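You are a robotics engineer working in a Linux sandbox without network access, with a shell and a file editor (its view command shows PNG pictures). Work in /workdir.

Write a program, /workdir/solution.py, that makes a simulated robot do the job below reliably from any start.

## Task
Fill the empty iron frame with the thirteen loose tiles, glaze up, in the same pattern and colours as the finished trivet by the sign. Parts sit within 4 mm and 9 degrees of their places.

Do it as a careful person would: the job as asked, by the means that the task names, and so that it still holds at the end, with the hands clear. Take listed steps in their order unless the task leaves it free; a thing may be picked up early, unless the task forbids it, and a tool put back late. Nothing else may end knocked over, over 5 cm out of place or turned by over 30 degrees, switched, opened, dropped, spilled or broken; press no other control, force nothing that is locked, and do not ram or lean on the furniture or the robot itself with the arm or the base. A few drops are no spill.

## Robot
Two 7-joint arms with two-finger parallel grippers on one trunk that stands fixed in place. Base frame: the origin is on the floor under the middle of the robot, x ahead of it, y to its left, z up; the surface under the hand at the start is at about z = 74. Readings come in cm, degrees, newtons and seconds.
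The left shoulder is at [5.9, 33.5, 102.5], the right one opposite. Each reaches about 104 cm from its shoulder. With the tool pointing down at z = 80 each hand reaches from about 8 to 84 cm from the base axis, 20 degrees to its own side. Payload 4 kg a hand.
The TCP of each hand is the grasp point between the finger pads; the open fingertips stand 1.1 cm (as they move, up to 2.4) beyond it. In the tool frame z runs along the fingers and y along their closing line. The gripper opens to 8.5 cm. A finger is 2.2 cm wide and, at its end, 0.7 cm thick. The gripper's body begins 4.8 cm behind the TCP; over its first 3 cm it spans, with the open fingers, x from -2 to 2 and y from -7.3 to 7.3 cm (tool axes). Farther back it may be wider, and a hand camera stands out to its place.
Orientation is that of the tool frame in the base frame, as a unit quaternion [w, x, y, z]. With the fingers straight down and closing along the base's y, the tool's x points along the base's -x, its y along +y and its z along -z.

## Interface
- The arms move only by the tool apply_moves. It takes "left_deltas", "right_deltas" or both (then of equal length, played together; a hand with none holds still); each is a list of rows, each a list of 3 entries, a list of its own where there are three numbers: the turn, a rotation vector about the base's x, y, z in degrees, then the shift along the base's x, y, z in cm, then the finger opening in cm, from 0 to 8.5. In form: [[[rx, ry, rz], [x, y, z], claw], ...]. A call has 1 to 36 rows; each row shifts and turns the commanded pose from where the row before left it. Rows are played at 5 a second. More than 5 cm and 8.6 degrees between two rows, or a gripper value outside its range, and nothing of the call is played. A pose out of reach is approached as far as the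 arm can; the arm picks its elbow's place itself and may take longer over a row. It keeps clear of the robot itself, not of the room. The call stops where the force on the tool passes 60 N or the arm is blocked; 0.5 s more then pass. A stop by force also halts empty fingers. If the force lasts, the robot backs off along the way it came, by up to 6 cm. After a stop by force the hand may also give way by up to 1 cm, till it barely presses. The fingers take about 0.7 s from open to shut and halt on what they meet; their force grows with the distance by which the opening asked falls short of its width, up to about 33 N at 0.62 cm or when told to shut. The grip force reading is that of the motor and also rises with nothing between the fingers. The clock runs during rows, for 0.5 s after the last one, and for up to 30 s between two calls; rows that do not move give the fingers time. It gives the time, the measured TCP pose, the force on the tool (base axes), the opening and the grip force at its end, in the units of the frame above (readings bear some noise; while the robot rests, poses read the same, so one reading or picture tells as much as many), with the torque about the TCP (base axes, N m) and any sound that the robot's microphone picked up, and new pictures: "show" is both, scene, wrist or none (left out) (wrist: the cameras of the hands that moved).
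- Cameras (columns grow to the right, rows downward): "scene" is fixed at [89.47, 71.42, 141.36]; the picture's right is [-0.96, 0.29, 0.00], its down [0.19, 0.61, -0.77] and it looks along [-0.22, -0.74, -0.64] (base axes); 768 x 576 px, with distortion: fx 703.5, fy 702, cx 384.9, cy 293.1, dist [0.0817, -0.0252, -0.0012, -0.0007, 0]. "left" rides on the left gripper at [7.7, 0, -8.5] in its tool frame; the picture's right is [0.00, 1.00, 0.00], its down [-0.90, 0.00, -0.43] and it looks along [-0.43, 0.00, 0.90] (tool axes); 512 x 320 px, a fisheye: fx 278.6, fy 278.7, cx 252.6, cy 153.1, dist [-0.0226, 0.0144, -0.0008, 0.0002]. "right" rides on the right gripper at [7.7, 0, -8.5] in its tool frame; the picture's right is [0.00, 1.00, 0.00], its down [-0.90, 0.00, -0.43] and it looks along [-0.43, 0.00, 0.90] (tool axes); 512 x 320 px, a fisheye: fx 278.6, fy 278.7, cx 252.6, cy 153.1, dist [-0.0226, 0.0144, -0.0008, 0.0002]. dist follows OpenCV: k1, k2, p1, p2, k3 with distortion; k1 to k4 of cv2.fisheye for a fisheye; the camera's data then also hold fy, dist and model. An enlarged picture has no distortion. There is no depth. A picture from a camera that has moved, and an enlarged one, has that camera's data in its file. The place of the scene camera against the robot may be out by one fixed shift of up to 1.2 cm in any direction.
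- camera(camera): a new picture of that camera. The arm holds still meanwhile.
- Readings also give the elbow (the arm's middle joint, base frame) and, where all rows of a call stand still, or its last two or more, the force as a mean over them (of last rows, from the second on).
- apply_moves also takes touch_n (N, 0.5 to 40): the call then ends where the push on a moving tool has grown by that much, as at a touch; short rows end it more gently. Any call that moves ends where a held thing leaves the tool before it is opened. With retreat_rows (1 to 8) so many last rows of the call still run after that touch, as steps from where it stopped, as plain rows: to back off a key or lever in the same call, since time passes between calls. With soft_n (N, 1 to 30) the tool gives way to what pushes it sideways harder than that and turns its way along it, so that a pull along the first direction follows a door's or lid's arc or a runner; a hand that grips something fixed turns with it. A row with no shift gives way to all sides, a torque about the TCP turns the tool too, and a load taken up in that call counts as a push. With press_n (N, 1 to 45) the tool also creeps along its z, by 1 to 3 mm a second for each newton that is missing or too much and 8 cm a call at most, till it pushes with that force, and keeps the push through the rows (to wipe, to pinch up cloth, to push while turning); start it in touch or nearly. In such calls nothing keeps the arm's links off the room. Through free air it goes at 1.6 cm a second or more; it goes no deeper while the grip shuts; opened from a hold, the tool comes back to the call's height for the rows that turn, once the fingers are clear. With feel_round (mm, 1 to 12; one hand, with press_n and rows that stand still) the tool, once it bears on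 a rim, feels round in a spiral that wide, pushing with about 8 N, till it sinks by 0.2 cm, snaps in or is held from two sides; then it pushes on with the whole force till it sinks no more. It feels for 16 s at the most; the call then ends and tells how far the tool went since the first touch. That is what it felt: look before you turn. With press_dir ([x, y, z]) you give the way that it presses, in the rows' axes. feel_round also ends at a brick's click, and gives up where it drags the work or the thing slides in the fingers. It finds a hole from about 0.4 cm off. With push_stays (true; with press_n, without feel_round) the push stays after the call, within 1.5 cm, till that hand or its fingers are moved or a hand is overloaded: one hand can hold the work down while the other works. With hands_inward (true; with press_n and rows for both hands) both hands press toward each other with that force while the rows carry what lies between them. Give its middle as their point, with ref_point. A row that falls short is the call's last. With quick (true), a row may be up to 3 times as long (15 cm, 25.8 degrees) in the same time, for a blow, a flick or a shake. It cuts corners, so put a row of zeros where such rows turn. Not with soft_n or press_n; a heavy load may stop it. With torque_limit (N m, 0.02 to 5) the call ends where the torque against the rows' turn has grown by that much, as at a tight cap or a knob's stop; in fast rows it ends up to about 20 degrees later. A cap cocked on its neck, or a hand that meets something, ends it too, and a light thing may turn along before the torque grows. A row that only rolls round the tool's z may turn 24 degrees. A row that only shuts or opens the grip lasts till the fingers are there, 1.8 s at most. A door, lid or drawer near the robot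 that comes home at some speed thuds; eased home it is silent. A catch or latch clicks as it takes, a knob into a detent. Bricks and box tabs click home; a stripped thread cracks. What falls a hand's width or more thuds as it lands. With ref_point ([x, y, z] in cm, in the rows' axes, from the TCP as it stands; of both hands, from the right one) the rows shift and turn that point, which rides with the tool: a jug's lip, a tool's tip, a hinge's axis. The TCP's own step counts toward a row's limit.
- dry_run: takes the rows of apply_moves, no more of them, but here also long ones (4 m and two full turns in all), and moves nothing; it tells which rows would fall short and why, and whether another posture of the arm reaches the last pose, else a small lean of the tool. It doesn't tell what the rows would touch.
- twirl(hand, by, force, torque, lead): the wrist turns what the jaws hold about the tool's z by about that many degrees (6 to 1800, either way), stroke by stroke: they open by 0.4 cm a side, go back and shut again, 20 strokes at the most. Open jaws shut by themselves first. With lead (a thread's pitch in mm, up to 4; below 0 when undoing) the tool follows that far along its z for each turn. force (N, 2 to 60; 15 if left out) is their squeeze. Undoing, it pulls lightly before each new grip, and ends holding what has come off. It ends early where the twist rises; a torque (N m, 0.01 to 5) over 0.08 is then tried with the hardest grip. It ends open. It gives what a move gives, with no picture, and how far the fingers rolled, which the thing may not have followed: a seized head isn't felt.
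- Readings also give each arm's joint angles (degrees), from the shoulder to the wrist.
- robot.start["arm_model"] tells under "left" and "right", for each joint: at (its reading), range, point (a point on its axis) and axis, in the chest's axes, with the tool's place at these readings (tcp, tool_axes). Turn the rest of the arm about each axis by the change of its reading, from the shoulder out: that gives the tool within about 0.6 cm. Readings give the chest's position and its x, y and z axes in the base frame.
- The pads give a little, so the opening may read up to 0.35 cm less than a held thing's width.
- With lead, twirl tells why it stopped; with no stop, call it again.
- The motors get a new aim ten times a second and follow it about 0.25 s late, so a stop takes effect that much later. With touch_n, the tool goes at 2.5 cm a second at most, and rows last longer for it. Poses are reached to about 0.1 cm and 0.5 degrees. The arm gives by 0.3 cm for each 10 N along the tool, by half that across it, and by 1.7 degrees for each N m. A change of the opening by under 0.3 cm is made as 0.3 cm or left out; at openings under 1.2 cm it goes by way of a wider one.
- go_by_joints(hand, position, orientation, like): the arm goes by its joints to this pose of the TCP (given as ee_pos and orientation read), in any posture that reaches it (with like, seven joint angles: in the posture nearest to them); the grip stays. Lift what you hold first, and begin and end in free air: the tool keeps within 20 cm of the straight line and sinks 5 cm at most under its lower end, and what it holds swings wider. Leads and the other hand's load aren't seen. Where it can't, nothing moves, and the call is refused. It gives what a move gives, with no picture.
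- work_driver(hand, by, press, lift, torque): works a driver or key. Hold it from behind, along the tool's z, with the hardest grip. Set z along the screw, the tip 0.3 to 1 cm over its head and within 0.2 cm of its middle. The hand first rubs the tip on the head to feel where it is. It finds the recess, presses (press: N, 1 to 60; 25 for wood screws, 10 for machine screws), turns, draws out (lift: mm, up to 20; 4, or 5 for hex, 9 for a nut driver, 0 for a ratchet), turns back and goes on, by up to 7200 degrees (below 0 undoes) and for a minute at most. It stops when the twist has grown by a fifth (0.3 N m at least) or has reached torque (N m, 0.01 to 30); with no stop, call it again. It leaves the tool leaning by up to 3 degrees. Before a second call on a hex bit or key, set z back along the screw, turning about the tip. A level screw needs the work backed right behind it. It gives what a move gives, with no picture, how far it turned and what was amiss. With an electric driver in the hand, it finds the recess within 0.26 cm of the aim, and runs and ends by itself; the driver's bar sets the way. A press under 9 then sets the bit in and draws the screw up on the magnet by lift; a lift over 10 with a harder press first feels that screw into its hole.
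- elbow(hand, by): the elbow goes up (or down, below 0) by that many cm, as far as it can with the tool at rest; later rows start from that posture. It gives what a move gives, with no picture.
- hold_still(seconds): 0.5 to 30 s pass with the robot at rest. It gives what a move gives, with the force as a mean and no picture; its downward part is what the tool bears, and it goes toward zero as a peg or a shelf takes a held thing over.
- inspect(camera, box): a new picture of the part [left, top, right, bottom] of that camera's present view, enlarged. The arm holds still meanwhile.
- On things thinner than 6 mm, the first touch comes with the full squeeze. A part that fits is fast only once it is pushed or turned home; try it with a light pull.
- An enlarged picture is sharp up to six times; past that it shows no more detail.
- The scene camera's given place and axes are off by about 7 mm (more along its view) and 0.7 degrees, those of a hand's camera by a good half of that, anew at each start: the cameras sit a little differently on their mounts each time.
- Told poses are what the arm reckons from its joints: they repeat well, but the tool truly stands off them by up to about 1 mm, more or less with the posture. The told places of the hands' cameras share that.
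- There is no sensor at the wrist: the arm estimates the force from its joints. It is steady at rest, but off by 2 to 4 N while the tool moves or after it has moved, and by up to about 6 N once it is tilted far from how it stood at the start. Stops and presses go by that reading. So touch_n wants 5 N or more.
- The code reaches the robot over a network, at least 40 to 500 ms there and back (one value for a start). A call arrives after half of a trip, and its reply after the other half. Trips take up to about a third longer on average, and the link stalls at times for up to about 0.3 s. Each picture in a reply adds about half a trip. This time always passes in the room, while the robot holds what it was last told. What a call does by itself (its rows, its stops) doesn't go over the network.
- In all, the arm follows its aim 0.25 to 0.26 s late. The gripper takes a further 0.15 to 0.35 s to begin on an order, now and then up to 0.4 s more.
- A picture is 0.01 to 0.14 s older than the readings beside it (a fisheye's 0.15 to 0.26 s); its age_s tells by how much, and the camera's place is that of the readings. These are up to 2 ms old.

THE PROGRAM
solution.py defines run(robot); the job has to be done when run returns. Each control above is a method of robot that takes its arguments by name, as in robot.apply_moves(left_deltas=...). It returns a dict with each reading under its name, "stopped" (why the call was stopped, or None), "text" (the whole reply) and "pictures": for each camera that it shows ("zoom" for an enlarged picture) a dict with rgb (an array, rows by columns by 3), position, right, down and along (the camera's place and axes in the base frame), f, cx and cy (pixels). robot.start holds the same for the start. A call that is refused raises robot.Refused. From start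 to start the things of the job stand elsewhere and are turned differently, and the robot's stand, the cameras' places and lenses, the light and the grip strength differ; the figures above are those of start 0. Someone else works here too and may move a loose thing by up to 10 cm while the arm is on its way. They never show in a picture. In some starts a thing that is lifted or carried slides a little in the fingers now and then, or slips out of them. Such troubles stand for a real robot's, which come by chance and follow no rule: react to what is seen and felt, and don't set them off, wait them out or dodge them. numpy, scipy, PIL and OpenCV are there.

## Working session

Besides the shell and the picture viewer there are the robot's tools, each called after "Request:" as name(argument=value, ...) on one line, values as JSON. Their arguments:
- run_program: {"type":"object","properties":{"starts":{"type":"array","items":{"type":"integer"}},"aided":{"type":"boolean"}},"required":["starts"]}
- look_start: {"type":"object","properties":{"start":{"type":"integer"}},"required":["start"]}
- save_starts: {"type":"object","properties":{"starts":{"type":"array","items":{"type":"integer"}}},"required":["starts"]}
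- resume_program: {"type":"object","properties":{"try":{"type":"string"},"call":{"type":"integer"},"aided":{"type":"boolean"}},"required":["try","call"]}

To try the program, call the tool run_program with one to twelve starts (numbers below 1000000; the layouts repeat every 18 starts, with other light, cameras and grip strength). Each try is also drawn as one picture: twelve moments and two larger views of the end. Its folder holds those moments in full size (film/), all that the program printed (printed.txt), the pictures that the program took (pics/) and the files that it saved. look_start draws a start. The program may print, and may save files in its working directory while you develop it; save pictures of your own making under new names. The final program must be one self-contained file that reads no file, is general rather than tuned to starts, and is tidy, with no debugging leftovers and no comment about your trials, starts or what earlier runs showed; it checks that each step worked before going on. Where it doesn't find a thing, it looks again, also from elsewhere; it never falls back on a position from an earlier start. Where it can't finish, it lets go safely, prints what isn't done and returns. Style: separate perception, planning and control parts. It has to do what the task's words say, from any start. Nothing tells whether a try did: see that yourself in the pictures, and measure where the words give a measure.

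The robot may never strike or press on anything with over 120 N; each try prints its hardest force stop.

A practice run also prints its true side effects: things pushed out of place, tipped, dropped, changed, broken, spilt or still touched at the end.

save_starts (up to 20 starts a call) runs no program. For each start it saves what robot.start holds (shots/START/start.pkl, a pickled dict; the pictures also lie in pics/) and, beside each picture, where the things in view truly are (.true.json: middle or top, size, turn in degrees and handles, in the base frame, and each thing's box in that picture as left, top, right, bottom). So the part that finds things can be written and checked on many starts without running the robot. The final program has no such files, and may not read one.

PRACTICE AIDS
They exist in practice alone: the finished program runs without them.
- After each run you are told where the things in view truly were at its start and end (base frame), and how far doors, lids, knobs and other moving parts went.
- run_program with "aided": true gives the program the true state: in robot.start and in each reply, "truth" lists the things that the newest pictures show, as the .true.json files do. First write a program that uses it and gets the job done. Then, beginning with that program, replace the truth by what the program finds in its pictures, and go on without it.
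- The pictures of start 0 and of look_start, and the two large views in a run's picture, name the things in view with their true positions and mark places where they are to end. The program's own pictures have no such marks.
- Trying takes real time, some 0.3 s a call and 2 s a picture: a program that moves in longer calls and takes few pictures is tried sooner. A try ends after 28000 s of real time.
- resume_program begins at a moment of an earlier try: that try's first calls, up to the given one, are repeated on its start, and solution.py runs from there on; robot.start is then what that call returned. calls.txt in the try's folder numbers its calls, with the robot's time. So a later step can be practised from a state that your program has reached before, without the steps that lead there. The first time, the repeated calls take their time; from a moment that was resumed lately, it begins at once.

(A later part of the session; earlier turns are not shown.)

```bash
cd /workdir && wc -l src/*.py && cat build.sh && cat src/a_geometry.py
```

```text
  232 src/a_geometry.py
  446 src/b_perception.py
  295 src/c_planning.py
  117 src/d_control.py
  387 src/e_job.py
 1477 total
#!/bin/bash
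# ./build.sh final | ./build.sh [rounds] [test drops]
cd /workdir
if [ "$1" = final ]; then cat src/[a-e]_*.py > solution.py; else cat src/[a-e]_*.py > solution.py; sed "s/ROUNDS_/${1:-8}/; s/DROPS_/${2:-0}/; s/TUMBLE_/${3:-0}/" rec.py >> solution.py; fi
python3 -m py_compile solution.py && python3 -m pyflakes solution.py 2>/dev/null | head
"""Fill the empty iron frame with the thirteen loose tiles, in the pattern of the finished trivet.

Lengths are in cm and angles in degrees. A pose is a 4 x 4 matrix in the base frame.
The file has five parts: geometry, perception, planning, control and the job itself.
"""
import collections
import functools
import itertools
from dataclasses import dataclass, field, replace

import cv2
import numpy as np
from scipy.ndimage import gaussian_filter1d, maximum_filter, maximum_filter1d
from scipy.optimize import least_squares, linear_sum_assignment
from scipy.spatial.transform import Rotation

# ======================================================================================
# Geometry: poses, the parts and the hand
# ======================================================================================


def rigid(rotation=None, position=(0.0, 0.0, 0.0)):
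    pose = np.eye(4)
    if rotation is not None:
        pose[:3, :3] = rotation
    pose[:3, 3] = position
    return pose


def turn(rotation_vector):
    return Rotation.from_rotvec(rotation_vector, degrees=True).as_matrix()


def turn_vector(rotation):
    return Rotation.from_matrix(rotation).as_rotvec(degrees=True)


def flat_pose(x, y, z, yaw):
    return rigid(turn([0, 0, yaw]), (x, y, z))


def shifted(pose, shift):
    return rigid(pose[:3, :3], pose[:3, 3] + shift)


def raised(pose, height):
    return shifted(pose, [0.0, 0.0, height])


def transform(pose, points):
    return np.asarray(points, float) @ pose[:3, :3].T + pose[:3, 3]


def yaw_of(pose):
    return np.degrees(np.arctan2(pose[1, 0] - pose[0, 1], pose[0, 0] + pose[1, 1]))


def tilt_of(pose):
    return np.degrees(np.arccos(np.clip(pose[2, 2], -1.0, 1.0)))


def levelled(pose, z):
    return flat_pose(pose[0, 3], pose[1, 3], z, yaw_of(pose))


def wrap(angle, period=360.0):
    return (angle + period / 2) % period - period / 2


def apart(pose, other):
    """Horizontal distance between two poses."""
    return float(np.linalg.norm(pose[:2, 3] - other[:2, 3]))


def polar(radius, angle):
    return radius * np.array([np.cos(np.radians(angle)), np.sin(np.radians(angle))])


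def bearing_of(vector):
    return np.degrees(np.arctan2(vector[1], vector[0]))


def at_height(points, z):
    return np.column_stack([points, np.full(len(points), z)])


def inset(outline, distance):
    """A counter-clockwise outline with each side moved inward."""
    sides = np.roll(outline, -1, axis=0) - outline
    inward = sides[:, ::-1] * [-1, 1] / np.linalg.norm(sides, axis=1)[:, None]
    before = np.roll(inward, 1, axis=0)
    return outline + distance * (inward + before) / (1 + (inward * before).sum(axis=1))[:, None]


# Each arm shifts its readings so that the table, which it finds by touch, lies at this height.
TABLE = 74.0

# The pattern is an eight-fold rosette in a square. Heights count from the table.
PATTERN_HALF = 7.0
STAR_RADIUS = 2.8
JOINT = 0.12
TILE_HEIGHT = 1.6
GLAZE_HEIGHT, GLAZE_BEVEL = 0.2, 0.05
FOOT_HEIGHT = 0.8
FRAME_HALF, RIM_WIDTH = 7.56, 0.5
FRAME_UNDERSIDE, FRAME_FLOOR, FRAME_RIM = 1.0, 1.4, 2.3
MOSAIC_TOP = FRAME_FLOOR + TILE_HEIGHT


class Shape:
    """A flat part seen from one side, with its origin in that face. It shows two rims: the face's own (`upper`) and,
    `band` deeper, its full outline. Marks lie along both, and the points of `face` well inside."""

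    def __init__(self, name, outline, upper, band, period, spacing=0.4):
        self.name, self.outline, self.period = name, outline, period
        self.radius = np.linalg.norm(outline, axis=1).max()
        self.face = at_height(self.grid(0.3, 0.3), 0.0)
        marks, upper = [], at_height(upper, 0.0)
        for start, end, low in zip(upper, np.roll(upper, -1, axis=0), at_height(outline, -band)):
            length = np.linalg.norm(end - start)
            along = (end - start) / length
            count = max(2, int(length / spacing))
            for place in 0.12 + (np.arange(count) + 0.5) * (length - 0.24) / count:
                point = start + place * along
                marks.append((point, low + along * ((point - low) @ along), along, (length - 0.24) / count))
        self.upper_marks, self.lower_marks, self.mark_directions, self.mark_lengths = map(np.array, zip(*marks))

    def grid(self, spacing, margin):
        """The points of a square grid that lie at least `margin` inside the outline."""
        points = spacing * np.mgrid[-20:21, -20:21].reshape(2, -1).T
        contour = self.outline.astype(np.float32)
        return points[[cv2.pointPolygonTest(contour, point, True) >= margin for point in points]]


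class TileShape(Shape):
    """The glazed side of a tile that fills a cell of the pattern. `flip` leads from there to its `underside`,
    and back, by a half turn about its line of symmetry. The points of `skin` cover the whole tile."""

    def __init__(self, name, cell, origin, period, taper):
        outline = inset(np.array(cell), JOINT / 2) - origin
        super().__init__(name, outline, inset(outline, GLAZE_BEVEL), GLAZE_HEIGHT, period)
        self.underside = Shape(name, outline, inset(outline, taper), FOOT_HEIGHT, period)
        self.flip = rigid(turn([*polar(180, bearing_of(origin)), 0]), (0, 0, -TILE_HEIGHT))
        layer = np.vstack([outline, self.lower_marks[:, :2], self.grid(0.7, 0.3)])
        self.skin = np.vstack([at_height(layer, z) for z in np.linspace(0.0, -TILE_HEIGHT, 4)])

    def top(self, pose):
        return transform(pose, self.skin)[:, 2].max()

    def bottom(self, pose):
        return transform(pose, self.skin)[:, 2].min()


def square(half):
    return half * np.array([[1.0, 1.0], [-1.0, 1.0], [-1.0, -1.0], [1.0, -1.0]])


NOTCH_RATIO = np.cos(np.pi / 4) / np.cos(np.pi / 8)
PETAL_ORIGIN, CORNER_ORIGIN = np.array([4.45, 0.0]), np.array([4.8, 4.8])
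STAR = TileShape("star", [polar(STAR_RADIUS * (1 if k % 2 else NOTCH_RATIO), 22.5 * k) for k in range(16)],
                 origin=(0.0, 0.0), period=45, taper=0.25)
PETAL = TileShape("petal", [polar(STAR_RADIUS * NOTCH_RATIO, 0), polar(STAR_RADIUS, -22.5),
                            polar(PATTERN_HALF * NOTCH_RATIO, -22.5), polar(PATTERN_HALF, 0),
                            polar(PATTERN_HALF * NOTCH_RATIO, 22.5), polar(STAR_RADIUS, 22.5)],
                  origin=PETAL_ORIGIN, period=360, taper=0.25)
CORNER = TileShape("corner", [(PATTERN_HALF, PATTERN_HALF), polar(PATTERN_HALF, 90),
                              polar(PATTERN_HALF * NOTCH_RATIO, 67.5), polar(PATTERN_HALF, 45),
                              polar(PATTERN_HALF * NOTCH_RATIO, 22.5), polar(PATTERN_HALF, 0)],
                   origin=CORNER_ORIGIN, period=360, taper=0.12)
FRAME = Shape("frame", square(FRAME_HALF), square(FRAME_HALF), FRAME_RIM - FRAME_UNDERSIDE, 90, 0.8)
TILE_KINDS = ((CORNER, "white"), (STAR, "yellow"), (PETAL, "blue"), (PETAL, "green"))


def place_in_frame(origin, yaw):
    return flat_pose(0, 0, MOSAIC_TOP - FRAME_RIM, yaw) @ flat_pose(*origin, 0, 0)


def within_frame(frame, pose, margin=0.0):
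    """Whether a pose lies over a frame."""
    return np.abs(transform(np.linalg.inv(frame), pose[:3, 3])[:2]).max() < FRAME_HALF + margin


def alike(shape, pose, other):
    """Of the poses in which a shape looks as it does in `pose`, the one nearest to `other`."""
    yaw = yaw_of(np.linalg.inv(pose) @ other)
    return pose @ flat_pose(0, 0, 0, yaw - wrap(yaw, shape.period))


PAD_HALF = 1.1
CAMERA_IN_TOOL = rigid(turn([0, -25.45, 0]) @ turn([0, 0, 90]), (7.7, 0.0, -8.5))


def fingertip_depth(opening):
    """How far the fingertips stand beyond the TCP."""
    return float(np.interp(opening, [0, 2, 3, 4, 5, 6, 8.5], [2.37, 2.36, 2.33, 2.22, 2.08, 1.87, 1.05]))


def tool_rotation(heading, lean, roll=0.0):
    """Fingers down; `heading` is the camera's side, toward which they lean. Their closing line dips by `roll`."""
    return Rotation.from_euler("ZXY", [heading, roll + 180, lean], degrees=True).as_matrix()


def tool_for_eye(eye, heading, lean):
    """The pose of the tool that puts its camera at a point."""
    rotation = tool_rotation(heading, lean)
    return rigid(rotation, np.asarray(eye) - rotation @ CAMERA_IN_TOOL[:3, 3])


def heading_of(tool):
    return wrap(bearing_of(tool[:, 1]) + 90)


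def backed_off(tool, distance):
    """The tool moved as steeply up as it can without a shift along its closing line."""
    way = np.array([0.0, 0.0, 1.0]) - tool[2, 1] * tool[:3, 1]
    return shifted(tool, distance * way / np.linalg.norm(way))


def hand_boxes(opening):
    """Boxes (low corner, high corner) in the tool frame that hold the gripper's body, its camera and its fingers."""
    tip, gap = fingertip_depth(opening), opening / 2
    boxes = [((-3.8, -4.3, -14.0), (3.8, 4.3, -6.5)), ((-2.0, -7.3, -9.0), (2.0, 7.3, -4.8)),
             ((-6.7, -3.0, -14.0), (-3.8, 3.0, -8.8)), ((6.0, -3.0, -14.0), (10.5, 3.0, -6.5))]
    for x, inner, outer, near, far in ((1.15, gap + 0.05, gap + 0.8, tip - 4.0, tip),
                                       (1.2, gap + 0.6, gap + 1.4, tip - 4.0, tip - 1.3),
                                       (1.5, gap + 0.05, gap + 1.7, -7.0, tip - 3.5),
                                       (2.0, min(gap, 0.6 * gap + 0.6), gap + 2.9, -7.0, tip - 4.7),
                                       (1.6, gap + 2.0, min(gap + 5.0, 7.3), -7.0, tip - 5.6)):
        boxes += [((-x, inner, near), (x, outer, far)), ((-x, -outer, near), (x, -inner, far))]
    return np.array(boxes)
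```

```bash
cd /workdir && cat src/c_planning.py
```

```text
# ======================================================================================
# Planning
# ======================================================================================

WRIST_BEHIND_TOOL = 30.95
SURE_REACH, FULL_REACH = 71.5, 72.8
FINGER_ROOM = 0.7
CLEARANCE = 0.1
DEEP_GRIP = 1.4
DETOUR_COST = 5.0
PLACING_LEANS, FETCHING_LEANS, SLANTED_LEANS = range(0, 21, 4), range(0, 51, 5), range(-50, 61, 10)
PICKING_ROLL, LAYING_ROLL = 48.0, 42.0
FALLS_FLAT, STANDS_ON_EDGE = 52.0, 82.0
APPROACH = 2.3


class Setback(Exception):
    """A step did not work; the job goes on from a fresh look at the table."""


@dataclass(frozen=True)
class Pinch:
    """Where the pads meet a tile, in its frame: the point between them, their closing line and their distance."""
    centre: tuple
    line: tuple
    width: float
    cost: float

    def level_grip(self, lean, depth):
        """The tool in the frame of a level tile, with the fingers' lowest edge `depth` under its top."""
        heading = bearing_of(self.line) + 90
        rotation = tool_rotation(heading, lean)
        low_edge = np.append(self.centre[:2] - polar(PAD_HALF - lean / 50, heading), -depth)
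        return rigid(rotation, low_edge - rotation @ [-PAD_HALF, 0.0, fingertip_depth(self.width)])

    def slanted_grips(self, pose):
        """The tools, in its frame, that come from above to a tile in any pose and can lay it down; each with a cost."""
        line = pose[:3, :3] @ self.line
        roll = -np.degrees(np.arcsin(np.clip(line[2], -1.0, 1.0)))
        steepest = STANDS_ON_EDGE if tilt_of(pose) > 120 else FALLS_FLAT
        for lean in SLANTED_LEANS if abs(roll) <= PICKING_ROLL else ():
            rotation = pose[:3, :3].T @ tool_rotation(bearing_of(line) + 90, lean, roll)
            fall = tilt_of(flattest(rotation))
            for bite, slide in itertools.product((1.0, 0.65, 0.35), (0.0, -0.6, 0.6)) if fall < steepest else ():
                on_pad = [slide, 0.0, fingertip_depth(self.width) - bite]
                cost = (lean / 30) ** 2 + (abs(roll) + fall) / 25 + 1 / bite + abs(slide)
                yield rigid(rotation, self.centre - rotation @ on_pad), cost


def flattest(grip):
    """The most level way in which a hand at heading 0 holds a tile in this grip; it leans far only where it must."""
    up = grip[2, :3]
    lean = np.degrees(np.arctan2(up[0], 1e-6 - up[2]))
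    roll = np.clip(-np.degrees(np.arcsin(np.clip(up[1], -1.0, 1.0))), -LAYING_ROLL, LAYING_ROLL)
    easy, far = (rigid(tool_rotation(0, np.clip(lean, *limits), roll) @ grip[:3, :3].T)
                 for limits in ((-20, 50), (SLANTED_LEANS[0], SLANTED_LEANS[-1])))
    return easy if tilt_of(easy) < FALLS_FLAT else far


def pinches(pairs):
    """Both ways of putting the pads on each (point, opposite point, cost)."""
    return [Pinch(tuple((one + other) / 2), tuple(sign * (other - one) / width), width, cost)
            for one, other, cost in pairs for width in [np.linalg.norm(other - one)] for sign in (1, -1)]


def side_pinches(*pairs):
    return pinches((np.append(one, -0.25), np.append(other, -0.25), cost) for one, other, cost in pairs)


def face_pinches(shape):
    return pinches((point, point - [0, 0, TILE_HEIGHT], 1.0) for point in at_height(shape.grid(0.6, 0.6), 0.0))


def facing(shape, vertex, side):
    """A vertex of a shape, and the point opposite it on a side."""
    point, start, end = (shape.outline[k % len(shape.outline)] for k in (vertex, side, side + 1))
    return point, start + (end - start) * ((point - start) @ (end - start)) / ((end - start) @ (end - start))


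ARM_OUTER, ARM_INNER = CORNER.outline[0, 0], CORNER.outline[3, 0]
PINCHES = {
    PETAL: side_pinches((*facing(PETAL, 4, 1), 0.0), (*facing(PETAL, 2, 4), 0.0), (*facing(PETAL, 1, 3), 1.0),
                        (*facing(PETAL, 5, 2), 1.0), (*PETAL.outline[[0, 3]], DETOUR_COST),
                        (*PETAL.outline[[2, 4]], DETOUR_COST)),
    STAR: side_pinches(*[(*STAR.outline[[k, k + 8]], 0.0) for k in range(1, 8, 2)]),
    CORNER: side_pinches(((-1.5, ARM_INNER), (-1.5, ARM_OUTER), 0.0), ((ARM_INNER, -1.5), (ARM_OUTER, -1.5), 0.0),
                         (np.full(2, ARM_INNER - PAD_HALF / np.sqrt(2)), np.full(2, ARM_OUTER), DETOUR_COST)),
}


def shallow_grip(shape, lean):
    """The least depth that holds a tile well; the fingers must end above its neighbours."""
    return 1.1 if shape is STAR else 0.6 + (PAD_HALF - lean / 50) * np.sin(np.radians(lean))


@dataclass
class Move:
    """Take a tile with one hand, `grip` being the tool in the tile's frame, to a slot or to a spot on the table."""
    tile: Tile
    side: str
    pinch: Pinch
    grip: np.ndarray
    cost: float
    slot: Slot = None
    spot: np.ndarray = None


@dataclass
class Reach:
    """Where one arm can put its tool."""
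    side: str
    shoulder: np.ndarray

    def outward(self, point):
        return bearing_of(point[:2] - self.shoulder[:2])

    def covers(self, point):
        """Whether a point of the table is one at which this arm might work."""
        return point[0] > 38 and np.linalg.norm(point[:2] - self.shoulder[:2]) < 95 and abs(point[1]) < 55

    def stretch(self, tool):
        return np.linalg.norm(tool[:3, 3] - WRIST_BEHIND_TOOL * tool[:3, 2] - self.shoulder)

    def strain(self, tool, reach=SURE_REACH):
        """How awkward a pose is; infinite where the arm can't take it, or can't rise from it."""
        twist = abs(wrap(heading_of(tool) - self.outward(tool[:3, 3])))
        stretch = max(self.stretch(tool), self.stretch(raised(tool, 3.0)))
        if twist > 120 or stretch > reach or tool[1, 3] * np.sign(self.shoulder[1]) < -16:
            return np.inf
        return (twist / 120) ** 2 + max(stretch - 68, 0.0) / 5


@functools.lru_cache(maxsize=None)
def hand_points(narrowest, widest):
    """Points on the side of the hand that faces the work, while it closes between two openings."""
    points = []
    for opening in np.linspace(narrowest, widest, 3):
        for low, high in hand_boxes(opening):
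            spacing = 0.25 if high[2] > -1.0 else 1.0
            xs, ys, zs = (np.linspace(a, b, int((b - a) / spacing) + 2) for a, b in zip(low, high))
            points += itertools.product(xs, ys, zs[-1:])
            points += itertools.product(xs[[0, -1]], ys[[0, -1]], zs)
    return np.array(points)


def hand_bottom(tool, opening):
    """The height of the hand's lowest point."""
    return transform(tool, hand_points(round(opening, 1), round(opening, 1)))[:, 2].min()


def hand_meets(tool, opening, points):
    local, boxes = transform(np.linalg.inv(tool), points)[:, None], hand_boxes(opening)
    return bool(np.all((local > boxes[:, 0]) & (local < boxes[:, 1]), axis=2).any())


class Relief:
    """The height of what stands on the table, but for one tile."""
    ORIGIN, STEP, SIZE = np.array([15.0, -65.0]), 0.1, (1300, 1050)

    def __init__(self, scene, without=None):
        self.heights = np.full(self.SIZE, TABLE, np.float32)
        self.add(transform(scene.frame, at_height(square(FRAME_HALF + 0.15), 0.0)), TABLE + FRAME_RIM)
        self.add(transform(scene.frame, at_height(square(FRAME_HALF - RIM_WIDTH - 0.15), 0.0)), TABLE + FRAME_FLOOR)
        self.add(transform(scene.trivet, at_height(square(FRAME_HALF + 0.5), 0.0)), TABLE + MOSAIC_TOP)
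        tiles = [(slot.shape, scene.frame @ slot.place, 0.2) for slot in scene.slots if slot.filled]
        tiles += [(tile.shape, tile.pose, 0.3) for tile in scene.loose if tile is not without]
        for shape, pose, margin in tiles:
            below = self.heights.copy()
            for depth in np.linspace(0.0, TILE_HEIGHT, 1 if tilt_of(pose) < LEVEL_TILT else 17):
                self.add(transform(pose, at_height(inset(shape.outline, -margin), -depth)), shape.top(pose))
            np.maximum(self.heights, below, out=self.heights)

    def add(self, outline, height):
        cv2.fillPoly(self.heights, [np.rint((outline[:, :2] - self.ORIGIN) / self.STEP).astype(np.int32)], float(height))

    def under(self, points):
        cells = np.clip(np.rint((points[:, :2] - self.ORIGIN) / self.STEP).astype(int), 0, np.array(self.SIZE[::-1]) - 1)
        return self.heights[cells[:, 1], cells[:, 0]]

    def headroom(self, tool, width):
        """How far the hand can sink from a pose, round a thing of that width, before it meets something."""
        points = transform(tool, hand_points(round(width, 1), round(width + 2 * FINGER_ROOM, 1)))
        return (points[:, 2] - self.under(points)).min()

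    def free_spots(self, radius):
        """Points of the table near the robot with nothing within `radius`."""
        room = cv2.distanceTransform((self.heights <= TABLE).astype(np.uint8), cv2.DIST_L2, 3) * self.STEP
        return [np.array([x, y], float) for x in range(46, 79, 2) for y in range(-30, 39, 2)
                if room[int((y - self.ORIGIN[1]) / self.STEP), int((x - self.ORIGIN[0]) / self.STEP)] > radius]


class Planner:
    """Chooses which tile goes where next, with which hand and grip."""

    def __init__(self, scene, reaches):
        self.scene, self.reaches = scene, reaches
        self.failures = collections.Counter()

    def blame(self, move, message):
        """A setback after which other grips are preferred to this move's."""
        self.failures[move.side, move.pinch] += 0.7
        return Setback(message)

    def ways_to_take(self, tile, leans, deep=False):
        """Moves without a goal yet: every grip on a level tile that an arm can reach with room for the hand."""
        relief, ways = Relief(self.scene, tile), []
        for reach, pinch, lean in itertools.product(self.reaches.values(), PINCHES[tile.shape], leans):
            depth = DEEP_GRIP if deep else shallow_grip(tile.shape, lean)
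            tool = tile.pose @ pinch.level_grip(lean, depth)
            strain = reach.strain(tool, FULL_REACH if deep else SURE_REACH)
            if np.isfinite(strain):
                room = min(relief.headroom(tool, pinch.width) - CLEARANCE, 0.0)
                if depth + room >= shallow_grip(PETAL, lean) - 0.15:
                    cost = strain + lean / 12 + pinch.cost - 2 * room + self.failures[reach.side, pinch]
                    ways.append(Move(tile, reach.side, pinch, pinch.level_grip(lean, depth + room), cost))
        return sorted(ways, key=lambda way: way.cost)

    def ways_to_rescue(self, tile):
        """The same, best first, for a tile that may lie in any way."""
        relief, skin = Relief(self.scene, tile), transform(tile.pose, tile.shape.skin)
        ways = [Move(tile, reach.side, pinch, grip,
                     cost + pinch.cost / 3 + reach.strain(tile.pose @ grip) + 3 * self.failures[reach.side, pinch])
                for pinch in PINCHES[tile.shape] + face_pinches(tile.shape)
                for grip, cost in pinch.slanted_grips(tile.pose) for reach in self.reaches.values()]
        for way in sorted((way for way in ways if np.isfinite(way.cost)), key=lambda way: way.cost):
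            tool, width = tile.pose @ way.grip, way.pinch.width
            path = [backed_off(tool, distance) for distance in np.linspace(0, APPROACH, 4)]
            if not hand_meets(tool, width + 0.1, skin) and all(
                    relief.headroom(pose, width) > CLEARANCE and not hand_meets(pose, width + FINGER_ROOM, skin)
                    for pose in path + [raised(path[-1], 1.5), raised(path[-1], 3.0)]):
                yield way

    def into_slot(self, ways, slot):
        """The best of these ways that also lets the arm set the tile into a slot, or None."""
        moves = []
        for way, turned in itertools.product(ways, np.arange(0, 360, slot.shape.period)):
            goal = self.scene.frame @ slot.place @ flat_pose(0, 0, 0, turned)
            cost = way.cost + self.reaches[way.side].strain(goal @ way.grip)
            if cost < DETOUR_COST:
                moves.append(replace(way, cost=cost, slot=slot, spot=goal))
        return min(moves, key=lambda move: move.cost, default=None)

    def onto_table(self, way, onward=True):
        """A move that lays a tile, as level as the grip allows, on a free spot of the table; or None.
        With `onward`, it is a spot from which the tile can go to its slot."""
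        tile, reach, relief = way.tile, self.reaches[way.side], Relief(self.scene, way.tile)
        lying = flattest(way.grip)
        bottom = tile.shape.bottom(lying)
        drop = max(0.0, bottom + CLEARANCE - hand_bottom(lying @ way.grip, way.pinch.width + FINGER_ROOM))
        if drop > 1.0:
            return None
        slots = [slot for slot in self.scene.open_slots() if slot.takes(tile) and onward]
        spots = [spot for spot in relief.free_spots(tile.shape.radius + 2.5) if np.linalg.norm(spot - reach.shoulder[:2]) < 66]
        spots.sort(key=lambda spot: np.linalg.norm(spot - tile.pose[:2, 3]))
        for spot, twist in itertools.product(spots, (0, -30, 30, -70, 70)):
            pose = flat_pose(*spot, TABLE + drop - bottom, reach.outward(spot) + twist) @ lying
            if np.isfinite(reach.strain(pose @ way.grip)) and relief.headroom(pose @ way.grip, way.pinch.width) > -0.2:
                ways = self.ways_to_take(replace(tile, pose=levelled(pose, TABLE + TILE_HEIGHT)), PLACING_LEANS)
                if not slots or any(self.into_slot(ways, slot) for slot in slots):
                    return replace(way, slot=None, spot=pose)
        return None

    def set_aside(self, tile):
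        level_ways = self.ways_to_take(tile, FETCHING_LEANS, deep=True)[:3] if tilt_of(tile.pose) < LEVEL_TILT else []
        moves = (self.onto_table(way) for way in itertools.chain(level_ways, self.ways_to_rescue(tile)))
        return next(filter(None, moves), None)

    def next_move(self, side):
        """Tiles that lie astray go first; then the open slots of the lowest rank. `side` is the hand at work."""
        scene = self.scene
        strays = [tile for tile in scene.loose if scene.is_astray(tile)]
        for tile in sorted(strays, key=lambda tile: -tile.shape.top(tile.pose)):
            move = self.set_aside(tile)
            if move:
                return move
        for rank in sorted({slot.rank for slot in scene.open_slots()}):
            slots = [slot for slot in scene.open_slots() if slot.rank == rank
                     and all(apart(tile.pose, scene.frame @ slot.place) > 7.0 for tile in strays)]
            tiles = [tile for tile in scene.loose if tile not in strays and any(slot.takes(tile) for slot in slots)]
            if not tiles:
                continue
            ways = [self.ways_to_take(tile, PLACING_LEANS) for tile in tiles]
            moves = [[self.into_slot(options, slot) if slot.takes(tile) else None for slot in slots]
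                     for tile, options in zip(tiles, ways)]
            pairs = list(zip(*linear_sum_assignment([[move.cost if move else 2 * DETOUR_COST for move in row] for row in moves])))
            direct = [moves[row][column] for row, column in pairs if moves[row][column]]
            if direct:
                return min(direct, key=lambda move: (move.side != side, move.cost))
            for tile in tiles:
                move = self.set_aside(tile)
                if move:
                    return move
        return None
```

```bash
cd /workdir && cat src/d_control.py
```

```text
# ======================================================================================
# Control
# ======================================================================================

MAX_ROWS = 36
ROW_TURN = 8.0
SQUEEZE = 0.7
EASY_POSTURE = [0.0, 20.0, 0.0, 100.0, 0.0, 60.0, 0.0]


class Arm:
    """One arm with its gripper and camera."""

    def __init__(self, robot, side):
        self.robot, self.side = robot, side
        self.sign = 1.0 if side == "left" else -1.0
        self.lens = robot.start["pictures"][side]
        self.reach = Reach(side, np.add(robot.start["chest position"], robot.start["arm_model"][side]["point"][1]))
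        self.lift, self.mount, self.calibrated = 0.0, np.eye(4), False
        self.read(robot.start)
        self.claw = min(self.opening, 8.5)

    def read(self, reply):
        w, x, y, z = reply[f"{self.side}_orientation"]
        self.tool = raised(rigid(Rotation.from_quat([x, y, z, w]).as_matrix(), reply[f"{self.side}_ee_pos"]), self.lift)
        self.opening, self.joints = reply[f"{self.side}_width"], reply[f"{self.side}_joint angles"]

    def correct(self, lift, mount):
        """From now on, reckon with the readings' error in height and the camera's offset on its mount."""
        self.tool, self.lift, self.mount, self.calibrated = raised(self.tool, lift), lift, mount, True

    def call(self, control, **arguments):
        try:
            return getattr(self.robot, control)(**arguments)
        except self.robot.Refused as refusal:
            raise Setback(f"the robot refused {control}: {refusal}") from refusal

    def fingertip_height(self, tool=None):
        """The height of the hand's lowest point."""
        return hand_bottom(self.tool if tool is None else tool, self.opening)

    def with_fingertips_at(self, tool, z):
        return raised(tool, z - self.fingertip_height(tool))

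    def holds(self):
        return self.opening > self.claw + 0.3

    def contorted(self):
        """Whether the wrist has folded over or the elbow has swung far aside."""
        return self.joints[5] < 5 or abs(self.joints[2]) > 65 or abs(self.joints[4]) > 80

    def unwound_heading(self, tool):
        """The heading, counted so that the wrist never turns through its stop."""
        return wrap(heading_of(tool) + 25 * self.sign) - 25 * self.sign

    def rows_between(self, start, goal, stride):
        first, last = self.unwound_heading(start), self.unwound_heading(goal)
        bearing = turn([0, 0, -first]) @ start[:3, :3]
        swing = turn_vector(turn([0, 0, -last]) @ goal[:3, :3] @ bearing.T)
        shift = goal[:3, 3] - start[:3, 3]
        count = int(max(1, np.ceil(np.linalg.norm(shift) / stride),
                        np.ceil(np.linalg.norm(np.abs(swing) + [0, 0, abs(last - first)]) / ROW_TURN)))
        rotations = [turn([0, 0, first + part * (last - first)]) @ turn(part * swing) @ bearing
                     for part in np.linspace(0, 1, count + 1)]
        return [[turn_vector(after @ before.T).tolist(), (shift / count).tolist(), self.claw]
                for before, after in zip(rotations, rotations[1:])]

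    def still_rows(self, count):
        return [[[0.0, 0.0, 0.0], [0.0, 0.0, 0.0], self.claw]] * count

    def play(self, rows, **options):
        """Play rows; tells why the robot stopped, or None."""
        for first in range(0, len(rows), MAX_ROWS):
            reply = self.call("apply_moves", **{f"{self.side}_deltas": rows[first:first + MAX_ROWS]}, **options)
            self.read(reply)
            if reply["stopped"]:
                return reply["stopped"]
        return None

    def travel(self, *waypoints, stride=4.0, claw=None):
        """Go through free air along straight lines, and come to rest."""
        self.claw = self.claw if claw is None else float(np.clip(claw, 0.0, 8.5))
        rows = [row for start, goal in zip((self.tool,) + waypoints, waypoints)
                for row in self.rows_between(start, goal, stride)]
        stopped = self.play(rows + self.still_rows(2))
        if stopped:
            raise Setback(f"the {self.side} arm was stopped: {stopped}")
        if np.linalg.norm(self.tool[:3, 3] - waypoints[-1][:3, 3]) > 1.5:
            raise Setback(f"the {self.side} arm fell short of its goal")

    def unfold_to(self, goal):
        """Go to a pose by the joints, into an easy posture."""
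        x, y, z, w = Rotation.from_matrix(goal[:3, :3]).as_quat().tolist()
        self.read(self.call("go_by_joints", hand=self.side, position=raised(goal, -self.lift)[:3, 3].tolist(),
                            orientation=[w, x, y, z], like=EASY_POSTURE))

    def feel_to(self, goal, stride=0.4, force=7.0):
        """Go slowly to a pose; tells whether it got there without being stopped."""
        return self.play(self.rows_between(self.tool, goal, stride) + self.still_rows(1), touch_n=force) is None

    def set_claw(self, opening):
        self.claw = float(np.clip(opening, 0.0, 8.5))
        self.play(self.still_rows(2))

    def look(self, point, radius):
        """An enlarged picture of what lies within `radius` of a point."""
        local = transform(np.linalg.inv(self.tool @ CAMERA_IN_TOOL @ self.mount), point)
        ends = (local[:2] + radius * np.array([[-1, 0], [1, 0], [0, -1], [0, 1]])) / max(local[2], 3.0)
        lengths = np.maximum(np.linalg.norm(ends, axis=1, keepdims=True), 1e-6)
        pixels = self.lens["f"] * ends * np.arctan(lengths) / lengths + [self.lens["cx"], self.lens["cy"]]
        size = np.array(self.lens["rgb"].shape[1::-1])
        low = np.clip(pixels.min(axis=0), 0, size - 16)
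        high = np.clip(pixels.max(axis=0), low + 16, size)
        reply = self.call("inspect", camera=self.side, box=[int(edge) for edge in (*low, *high)])
        return View(reply["pictures"]["zoom"], self.lift, self.mount, self.opening)
```

```bash
cd /workdir && cat src/e_job.py
```

```text
# ======================================================================================
# The job
# ======================================================================================

MAX_ROUNDS, MAX_HINTS = 30, 6
TRAVEL_HEIGHT = TABLE + 6.0
CARRY_ROOM = 0.8

# Hand, place of its camera and heading. The main views cover the table; the others see it from elsewhere.
MAIN_VIEWS = (("left", (76, 20, 111), 0), ("left", (52, 20, 111), 0),
              ("right", (52, -17, 111), 0), ("right", (76, -17, 111), 0))
OTHER_VIEWS = (("right", (64, -34, 108), -20), ("right", (38, -12, 108), 0), ("right", (66, -4, 112), 20),
               ("left", (38, 16, 108), 0), ("left", (64, 36, 108), 20), ("left", (80, 8, 106), -20))
# Turn from the outward heading, lean, and place of the TCP from a tile, along the heading, across it and up.
CALIBRATION_VIEWS = ((0, 25, (-2, 5, 11)), (90, 0, (0, 0, 6)), (0, 0, (0, -3, 4.5)), (-90, 0, (0, 0, 6)))
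# Turn from the outward heading, lean, and how far along that heading the camera stands from a place.
SIDE_VIEWS = ((0, 25, -2), (90, 0, 14), (-90, 0, 14), (0, 40, -14), (0, 0, 12))


class Job:
    def __init__(self, robot):
        self.arms = {side: Arm(robot, side) for side in ("left", "right")}
        self.arm = self.arms["left"]
        self.scene = Scene()
        self.planner = Planner(self.scene, {side: arm.reach for side, arm in self.arms.items()})
        self.held = None
        self.undisturbed = True

    # ---------------------------------------------------------------------------- hands

    def rise(self, height=TRAVEL_HEIGHT):
        if self.arm.fingertip_height() < height - 0.5:
            self.arm.travel(self.arm.with_fingertips_at(self.arm.tool, height), stride=1.5)

    def park(self):
        arm = self.arm
        home = rigid(tool_rotation(0, 0), (42.0, 40.0 * arm.sign, 98.0))
        if arm.contorted():
            self.rise(TABLE + 16.0)
            arm.unfold_to(home)
        elif apart(arm.tool, home) > 2.0:
            arm.travel(home)

    def use(self, side):
        """Work with one arm, with the other out of its way."""
        if side != self.arm.side or self.arm.contorted():
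            self.park()
        self.arm = self.arms[side]
        return self.arm

    def use_for(self, point):
        """Go on with the same arm, unless a point lies well on the other one's side."""
        return self.use(self.arm.side if point[1] * self.arm.sign > -8.0 else "left" if point[1] > 0 else "right")

    # ---------------------------------------------------------------------------- calibration

    def calibrate(self, side):
        """Learn the camera's place by seeing a petal from four sides, and the table's height by touching it."""
        viewpoints = [point for point in MAIN_VIEWS + OTHER_VIEWS if point[0] == side]
        for viewpoint in sorted(viewpoints, key=lambda point: abs(point[1][0] - 55)):
            tiles = [tile for tile in self.look_at_table(*viewpoint)[1] if tile.score > SURE_SCORE]
            arm, stars = self.arm, [tile.pose for tile in tiles if tile.shape is STAR]
            petals = [tile for tile in tiles if tile.shape is PETAL
                      and all(apart(tile.pose, star) > 6.0 for star in stars)
                      and np.linalg.norm(tile.pose[:2, 3] - arm.reach.shoulder[:2]) < 68]
            for tile in sorted(petals, key=lambda tile: np.linalg.norm(tile.pose[:2, 3] - (60.0, 12.0 * arm.sign)))[:2]:
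                if self.calibrate_on(tile):
                    return
        raise Setback(f"the {side} hand found no tile to set its camera by")

    def calibrate_on(self, tile):
        arm, views, poses = self.arm, [], []
        outward = arm.reach.outward(tile.pose[:3, 3])
        for twist, lean, offset in CALIBRATION_VIEWS:
            heading = outward + twist * arm.sign
            arm.travel(rigid(tool_rotation(heading, lean), tile.pose[:3, 3] + turn([0, 0, heading]) @ offset), claw=8.5)
            views.append(arm.look(tile.pose[:3, 3], 4.8 if poses else 6.0))
            fit = fit_tile(views[-1], tile, 2.5)
            if fit.support < 0.85:
                return False
            poses.append(alike(tile.shape, fit.pose, tile.pose))
            tile.pose = levelled(poses[-1], poses[-1][2, 3])
        above = rigid(tool_rotation(outward, 0), np.mean([pose[:3, 3] for pose in poses], axis=0) + [0, 0, 4.7])
        arm.travel(above, claw=0.0)
        touched = not arm.feel_to(raised(above, -4.2), stride=0.25)
        top = arm.fingertip_height()
        arm.travel(raised(above, 2.5))
        mount, misfit = solve_mount(views, poses, top)
        if touched and misfit < 4.0:
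            arm.correct(TABLE + TILE_HEIGHT - top, mount)
        return arm.calibrated

    # ---------------------------------------------------------------------------- looking

    def look_at_table(self, side, eye, heading):
        arm = self.use(side)
        arm.travel(tool_for_eye(eye, heading, 25), claw=8.5)
        view = arm.look(np.append(eye[:2] + polar(8.0, heading), TABLE), 30.0)
        return view, sight_tiles(view, view.level_plane(TABLE + TILE_HEIGHT), 30.0, 0.2)

    def look_down(self, point, height, radius, twist=0, lean=25, out=-2):
        """A picture of a point by the hand at work, from `height` above it and as near the given place as it reaches."""
        arm = self.arm
        outward = arm.reach.outward(point)
        for back in range(0, 18, 2):
            offset = np.append(polar(out, outward + twist) - polar(back, outward), height)
            tool = tool_for_eye(point + offset, outward + twist, lean)
            if arm.reach.stretch(tool) < SURE_REACH:
                break
        arm.travel(tool, claw=8.5)
        return arm.look(point, radius)

    def look_closely(self, tile, radius, others=()):
        """The pose of a tile that may lie in any way within `radius` of where it is thought to be, or None."""
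        view = self.look_down(tile.pose[:3, 3], 17.0, tile.shape.radius + radius + 0.5)
        return locate_tile(view, tile, radius, others=others)

    def measure_frame(self, guess, radius):
        """Note the frame's pose as the hand at work sees it from above; gives that view, or None."""
        for _ in range(2):
            view = self.look_down(guess[:3, 3], 21.0, 12.5)
            frame = locate_frame(view, guess, radius)
            if frame is None or apart(frame, self.scene.trivet) < 10.0:
                return None
            if apart(frame, guess) < 3.0:
                self.scene.frame = frame
                return view
            guess = frame
        return None

    def find_frame(self, tour):
        """Find the finished trivet and the frame to be filled; gives a view of the frame from above."""
        scene, guesses = self.scene, []
        view = None if scene.frame is None else self.measure_frame(scene.frame, 11.0)
        while view is None:
            table_view, tiles = next(tour, (None, None))
            if table_view is None:
                raise Setback("the frame or the finished trivet is not in view")
            self.note_trivet(table_view, tiles)
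            guesses += match_outline(table_view, FRAME, "iron", table_view.level_plane(TABLE + FRAME_RIM), 28.0, 0.3)
            guesses.sort(key=lambda hit: hit[0])
            while view is None and scene.trivet is not None and guesses:
                score, guess = guesses.pop()
                if score > 0.5 and apart(guess, scene.trivet) > 10.0:
                    view = self.measure_frame(guess, 11.0)
        return view

    def note_trivet(self, view, tiles):
        scene = self.scene
        stars = [tile.pose for tile in tiles if tile.shape is STAR and tile.score > SURE_SCORE]
        for trivet, colours in read_trivets(view, stars):
            if scene.frame is None or apart(trivet, scene.trivet) < apart(trivet, scene.frame):
                scene.trivet, scene.slots = trivet, scene.slots or make_slots(colours)

    def read_slots(self, view, slots):
        """Note which of these slots are filled; gives the tiles that lie at one of them, but not in it."""
        scene, strays = self.scene, []
        for slot in slots:
            glance = glance_at_slot(view, scene.frame, slot)
            if glance == "bare":
                slot.filled = False
            elif glance == "unclear" or not slot.filled:
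                tile = Tile(slot.shape, slot.colour, scene.frame @ slot.place)
                tile.pose = self.look_closely(tile, 1.2)
                if tile.pose is not None and tile.pose[2, 3] > TABLE + MOSAIC_TOP - 0.4:
                    slot.filled = slot.holds(scene.frame, tile.pose)
                    strays += [] if slot.filled else [tile]
        return strays

    def in_reach(self, pose):
        return (any(arm.reach.covers(pose[:3, 3]) for arm in self.arms.values())
                and not within_frame(self.scene.trivet, pose, 1.5))

    def follow_hints(self, hints, tried):
        """Look closely at the likeliest sightings of the kinds of tile that are still unseen."""
        scene = self.scene
        for shape, colour in scene.unseen():
            for hint in [hint for hint in distinct(hints) if hint.colour == colour]:
                known = scene.known_poses(colour)
                if (shape, colour) not in scene.unseen() or len(tried) > MAX_HINTS:
                    break
                if all(apart(hint.pose, pose) > 1.5 for pose in known + [tile.pose for tile in tried if tile.colour == colour]):
                    self.use_for(hint.pose[:3, 3])
                    pose = self.look_closely(hint, 2.5, known)
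                    if pose is None:
                        tried.append(hint)
                    else:
                        scene.loose.append(Tile(shape, colour, pose))

    def follow_clay(self, patches):
        """Look from all sides at the largest patches of bare clay, for unseen tiles that stand on edge or lie face down."""
        scene = self.scene
        tried = [tile.pose for tile in scene.loose if tilt_of(tile.pose) > LEVEL_TILT]
        for _, place in sorted(patches, key=lambda patch: -patch[0]):
            if scene.unseen() and self.in_reach(place) and all(apart(place, pose) > 4.0 for pose in tried):
                tried.append(place)
                self.use_for(place[:3, 3])
                found = []
                for twist, lean, out in SIDE_VIEWS:
                    view = self.look_down(place[:3, 3], 18.0, 7.0, twist, lean, out)
                    found += [tile for shape, colour in scene.unseen() for tile in
                              find_by_either_face(view, Tile(shape, colour, place), 3.5, scene.known_poses(colour))]
                    if any(tile.score > 0.9 for tile in found):
                        break
                scene.loose += sorted(found, key=lambda tile: tile.score)[-1:]

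    def survey(self):
        """Look round until the trivet, the frame and every tile are accounted for, or no new view is left."""
        scene = self.scene
        viewpoints = sorted(MAIN_VIEWS, key=lambda point: point[0] != self.arm.side) + list(OTHER_VIEWS)
        tour, second_tour = itertools.tee(self.look_at_table(*point) for point in viewpoints)
        view = self.find_frame(tour)
        earlier = [tile for tile in scene.loose if not scene.is_astray(tile)]
        scene.loose = distinct(self.read_slots(view, scene.slots))
        if not scene.open_slots():
            return
        hints, tried = sight_tiles(view, raised(scene.frame, MOSAIC_TOP - FRAME_RIM + 0.4), 10.0, 0.15), []
        patches = sight_clay(view)
        for count, (view, tiles) in enumerate(second_tour, 1):
            self.note_trivet(view, tiles)
            tiles = [tile for tile in tiles if self.in_reach(tile.pose)]
            hints, patches = sorted(hints + tiles, key=lambda tile: -tile.score), patches + sight_clay(view)
            scene.loose = distinct(scene.loose + [tile for tile in tiles if tile.score > SURE_SCORE and not scene.is_astray(tile)
                                                  and (self.undisturbed or any(map(tile.lies_as, earlier)))])
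            if count >= len(MAIN_VIEWS):
                self.follow_hints(hints, tried)
            if count in (len(MAIN_VIEWS), len(viewpoints)):
                self.follow_clay(patches)
            if not scene.unseen():
                return

    # ---------------------------------------------------------------------------- moving a tile

    def pick(self, move):
        arm, tile = self.use(move.side), move.tile
        self.scene.loose.remove(tile)
        self.undisturbed = False
        height = max(TRAVEL_HEIGHT, Relief(self.scene).heights.max() + 2.0, tile.shape.top(tile.pose) + 3.0)
        self.rise(height)
        arm.travel(arm.with_fingertips_at(backed_off(tile.pose @ move.grip, APPROACH), height), claw=8.5)
        level = tilt_of(tile.pose) < LEVEL_TILT
        if level:
            pose = locate_tile(arm.look(tile.pose[:3, 3], tile.shape.radius + 1.5), tile)
            if pose is None or not tile.lies_as(replace(tile, pose=pose), 1.5):
                raise Setback(f"the {tile} does not lie as it did")
            tile.pose = pose
        tool, opening = tile.pose @ move.grip, move.pinch.width + 2 * FINGER_ROOM
        arm.travel(backed_off(tool, APPROACH), stride=0.8, claw=opening)
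        reached = arm.feel_to(tool)
        if reached:
            arm.set_claw(move.pinch.width - SQUEEZE)
        if not reached or not -0.35 < arm.opening - move.pinch.width < (0.3 if level else 0.8):
            arm.set_claw(opening)
            self.withdraw()
            raise self.planner.blame(move, f"the fingers did not get hold of the {tile}")
        self.held = move

    def withdraw(self):
        self.arm.travel(backed_off(self.arm.tool, 3.0), stride=1.5)

    def check_hold(self):
        if not self.arm.holds():
            raise Setback(f"the {self.held.tile} slipped out of the fingers")

    def carry(self, goal):
        """Lift the held tile just over all else, higher if it is to swing, and bring it over a goal."""
        arm, move = self.arm, self.held
        start = arm.tool @ np.linalg.inv(move.grip)
        swing = np.degrees(np.arccos(np.clip(start[2, :3] @ goal[2, :3], -1.0, 1.0)))
        height = Relief(self.scene).heights.max() + CARRY_ROOM + 0.03 * swing
        start_rise, goal_rise = (height - min(move.tile.shape.bottom(pose), hand_bottom(pose @ move.grip, arm.opening))
                                 for pose in (start, goal))
        arm.travel(raised(arm.tool, max(start_rise, 1.5)), stride=1.0)
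        self.check_hold()
        arm.travel(raised(goal @ move.grip, goal_rise), stride=3.0)
        self.check_hold()

    def see_grip(self):
        """Note where the held tile really sits in the fingers; tells whether it still sits well."""
        arm, move = self.arm, self.held
        tile = replace(move.tile, pose=arm.tool @ np.linalg.inv(move.grip))
        pose = locate_tile(arm.look(tile.pose[:3, 3], tile.shape.radius + 1.0), tile, 0.7, [tile.pose[2, 3]])
        if pose is None or tilt_of(pose) > 12.0:
            return False
        move.grip = np.linalg.inv(pose) @ arm.tool
        return True

    def lower_to(self, goal):
        """Lower the held tile to a goal, as far as there is room for the fingers; tells whether it got there."""
        arm, move = self.arm, self.held
        tool = goal @ move.grip
        tool = raised(tool, max(0.0, CLEARANCE - Relief(self.scene).headroom(tool, move.pinch.width)))
        arm.feel_to(tool, stride=0.25 if move.slot else 0.4)
        self.check_hold()
        return arm.tool[2, 3] - tool[2, 3] < 0.3

    def let_go(self):
        self.arm.set_claw(self.held.pinch.width + FINGER_ROOM)
        self.held = None
        self.withdraw()

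    def place(self, move):
        scene, arm, tile = self.scene, self.use(move.side), move.tile
        planned_frame, filled = scene.frame, [slot for slot in scene.slots if slot.filled]
        view = self.measure_frame(planned_frame, 1.0)
        if view is None:
            raise Setback("the frame is not where it was")
        if self.read_slots(view, filled) or not all(slot.filled for slot in filled):
            raise Setback("a tile has left its place in the frame")
        goal = scene.frame @ np.linalg.inv(planned_frame) @ move.spot
        self.pick(move)
        self.carry(goal)
        if not frame_stands_at(arm.look(scene.frame[:3, 3], 11.0), scene.frame):
            raise self.planner.blame(move, "the frame seems to have moved")
        if not self.see_grip():
            raise self.planner.blame(move, f"the {tile} does not sit well in the fingers")
        for height in (1.85, 1.3):
            free = arm.feel_to(raised(goal @ move.grip, height), stride=0.25)
            self.check_hold()
            if not free:
                raise self.planner.blame(move, f"the {tile} met something over its place")
        if not self.lower_to(goal):
            raise self.planner.blame(move, f"the {tile} did not go down into its place")
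        self.let_go()
        tile.pose = goal
        pose = locate_tile(arm.look(goal[:3, 3], tile.shape.radius + 1.5), tile, 0.6)
        if pose is None or not move.slot.holds(scene.frame, pose):
            raise self.planner.blame(move, f"the {tile} does not lie well in its place")
        move.slot.filled = True

    def put_down(self):
        """Bring the held tile to its spot on the table."""
        move = self.held
        self.carry(move.spot)
        if tilt_of(move.spot) < LEVEL_TILT:
            self.see_grip()
        self.lower_to(move.spot)
        self.let_go()
        self.scene.loose.append(replace(move.tile, pose=move.spot))

    def free_hand(self):
        """Get the hand empty and up: what it still holds goes onto a free spot of the table."""
        if self.held is not None and self.arm.holds():
            aside = self.planner.onto_table(self.held) or self.planner.onto_table(self.held, onward=False)
            self.held = aside or replace(self.held, slot=None, spot=levelled(self.held.tile.pose, TABLE + TILE_HEIGHT))
            self.put_down()
        elif self.held is not None:
            self.let_go()
        self.rise(TRAVEL_HEIGHT + 5.0)

    # ---------------------------------------------------------------------------- the whole

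    def work_round(self):
        """Survey the table, then move tiles while that holds good; tells whether there was anything to do."""
        for side in ("right", "left"):
            if not self.arms[side].calibrated:
                self.calibrate(side)
        self.survey()
        moves = 0
        while (move := self.planner.next_move(self.arm.side)) is not None:
            moves += 1
            astray = self.scene.is_astray(move.tile)
            if move.slot:
                self.place(move)
            else:
                self.pick(move)
                self.put_down()
            if astray or moves > 25:
                break
        return moves > 0

    def work(self):
        for _ in range(MAX_ROUNDS):
            try:
                self.free_hand()
                if not self.work_round():
                    break
            except Setback as setback:
                print(f"Setback: {setback}.")
        self.free_hand()
        self.park()
        missing = [f"{slot.colour} {slot.shape.name}" for slot in self.scene.open_slots()]
        print("Done." if self.scene.slots and not missing else f"Not done. Not in place: {', '.join(missing) or 'all tiles'}.")


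def run(robot):
    Job(robot).work()
```

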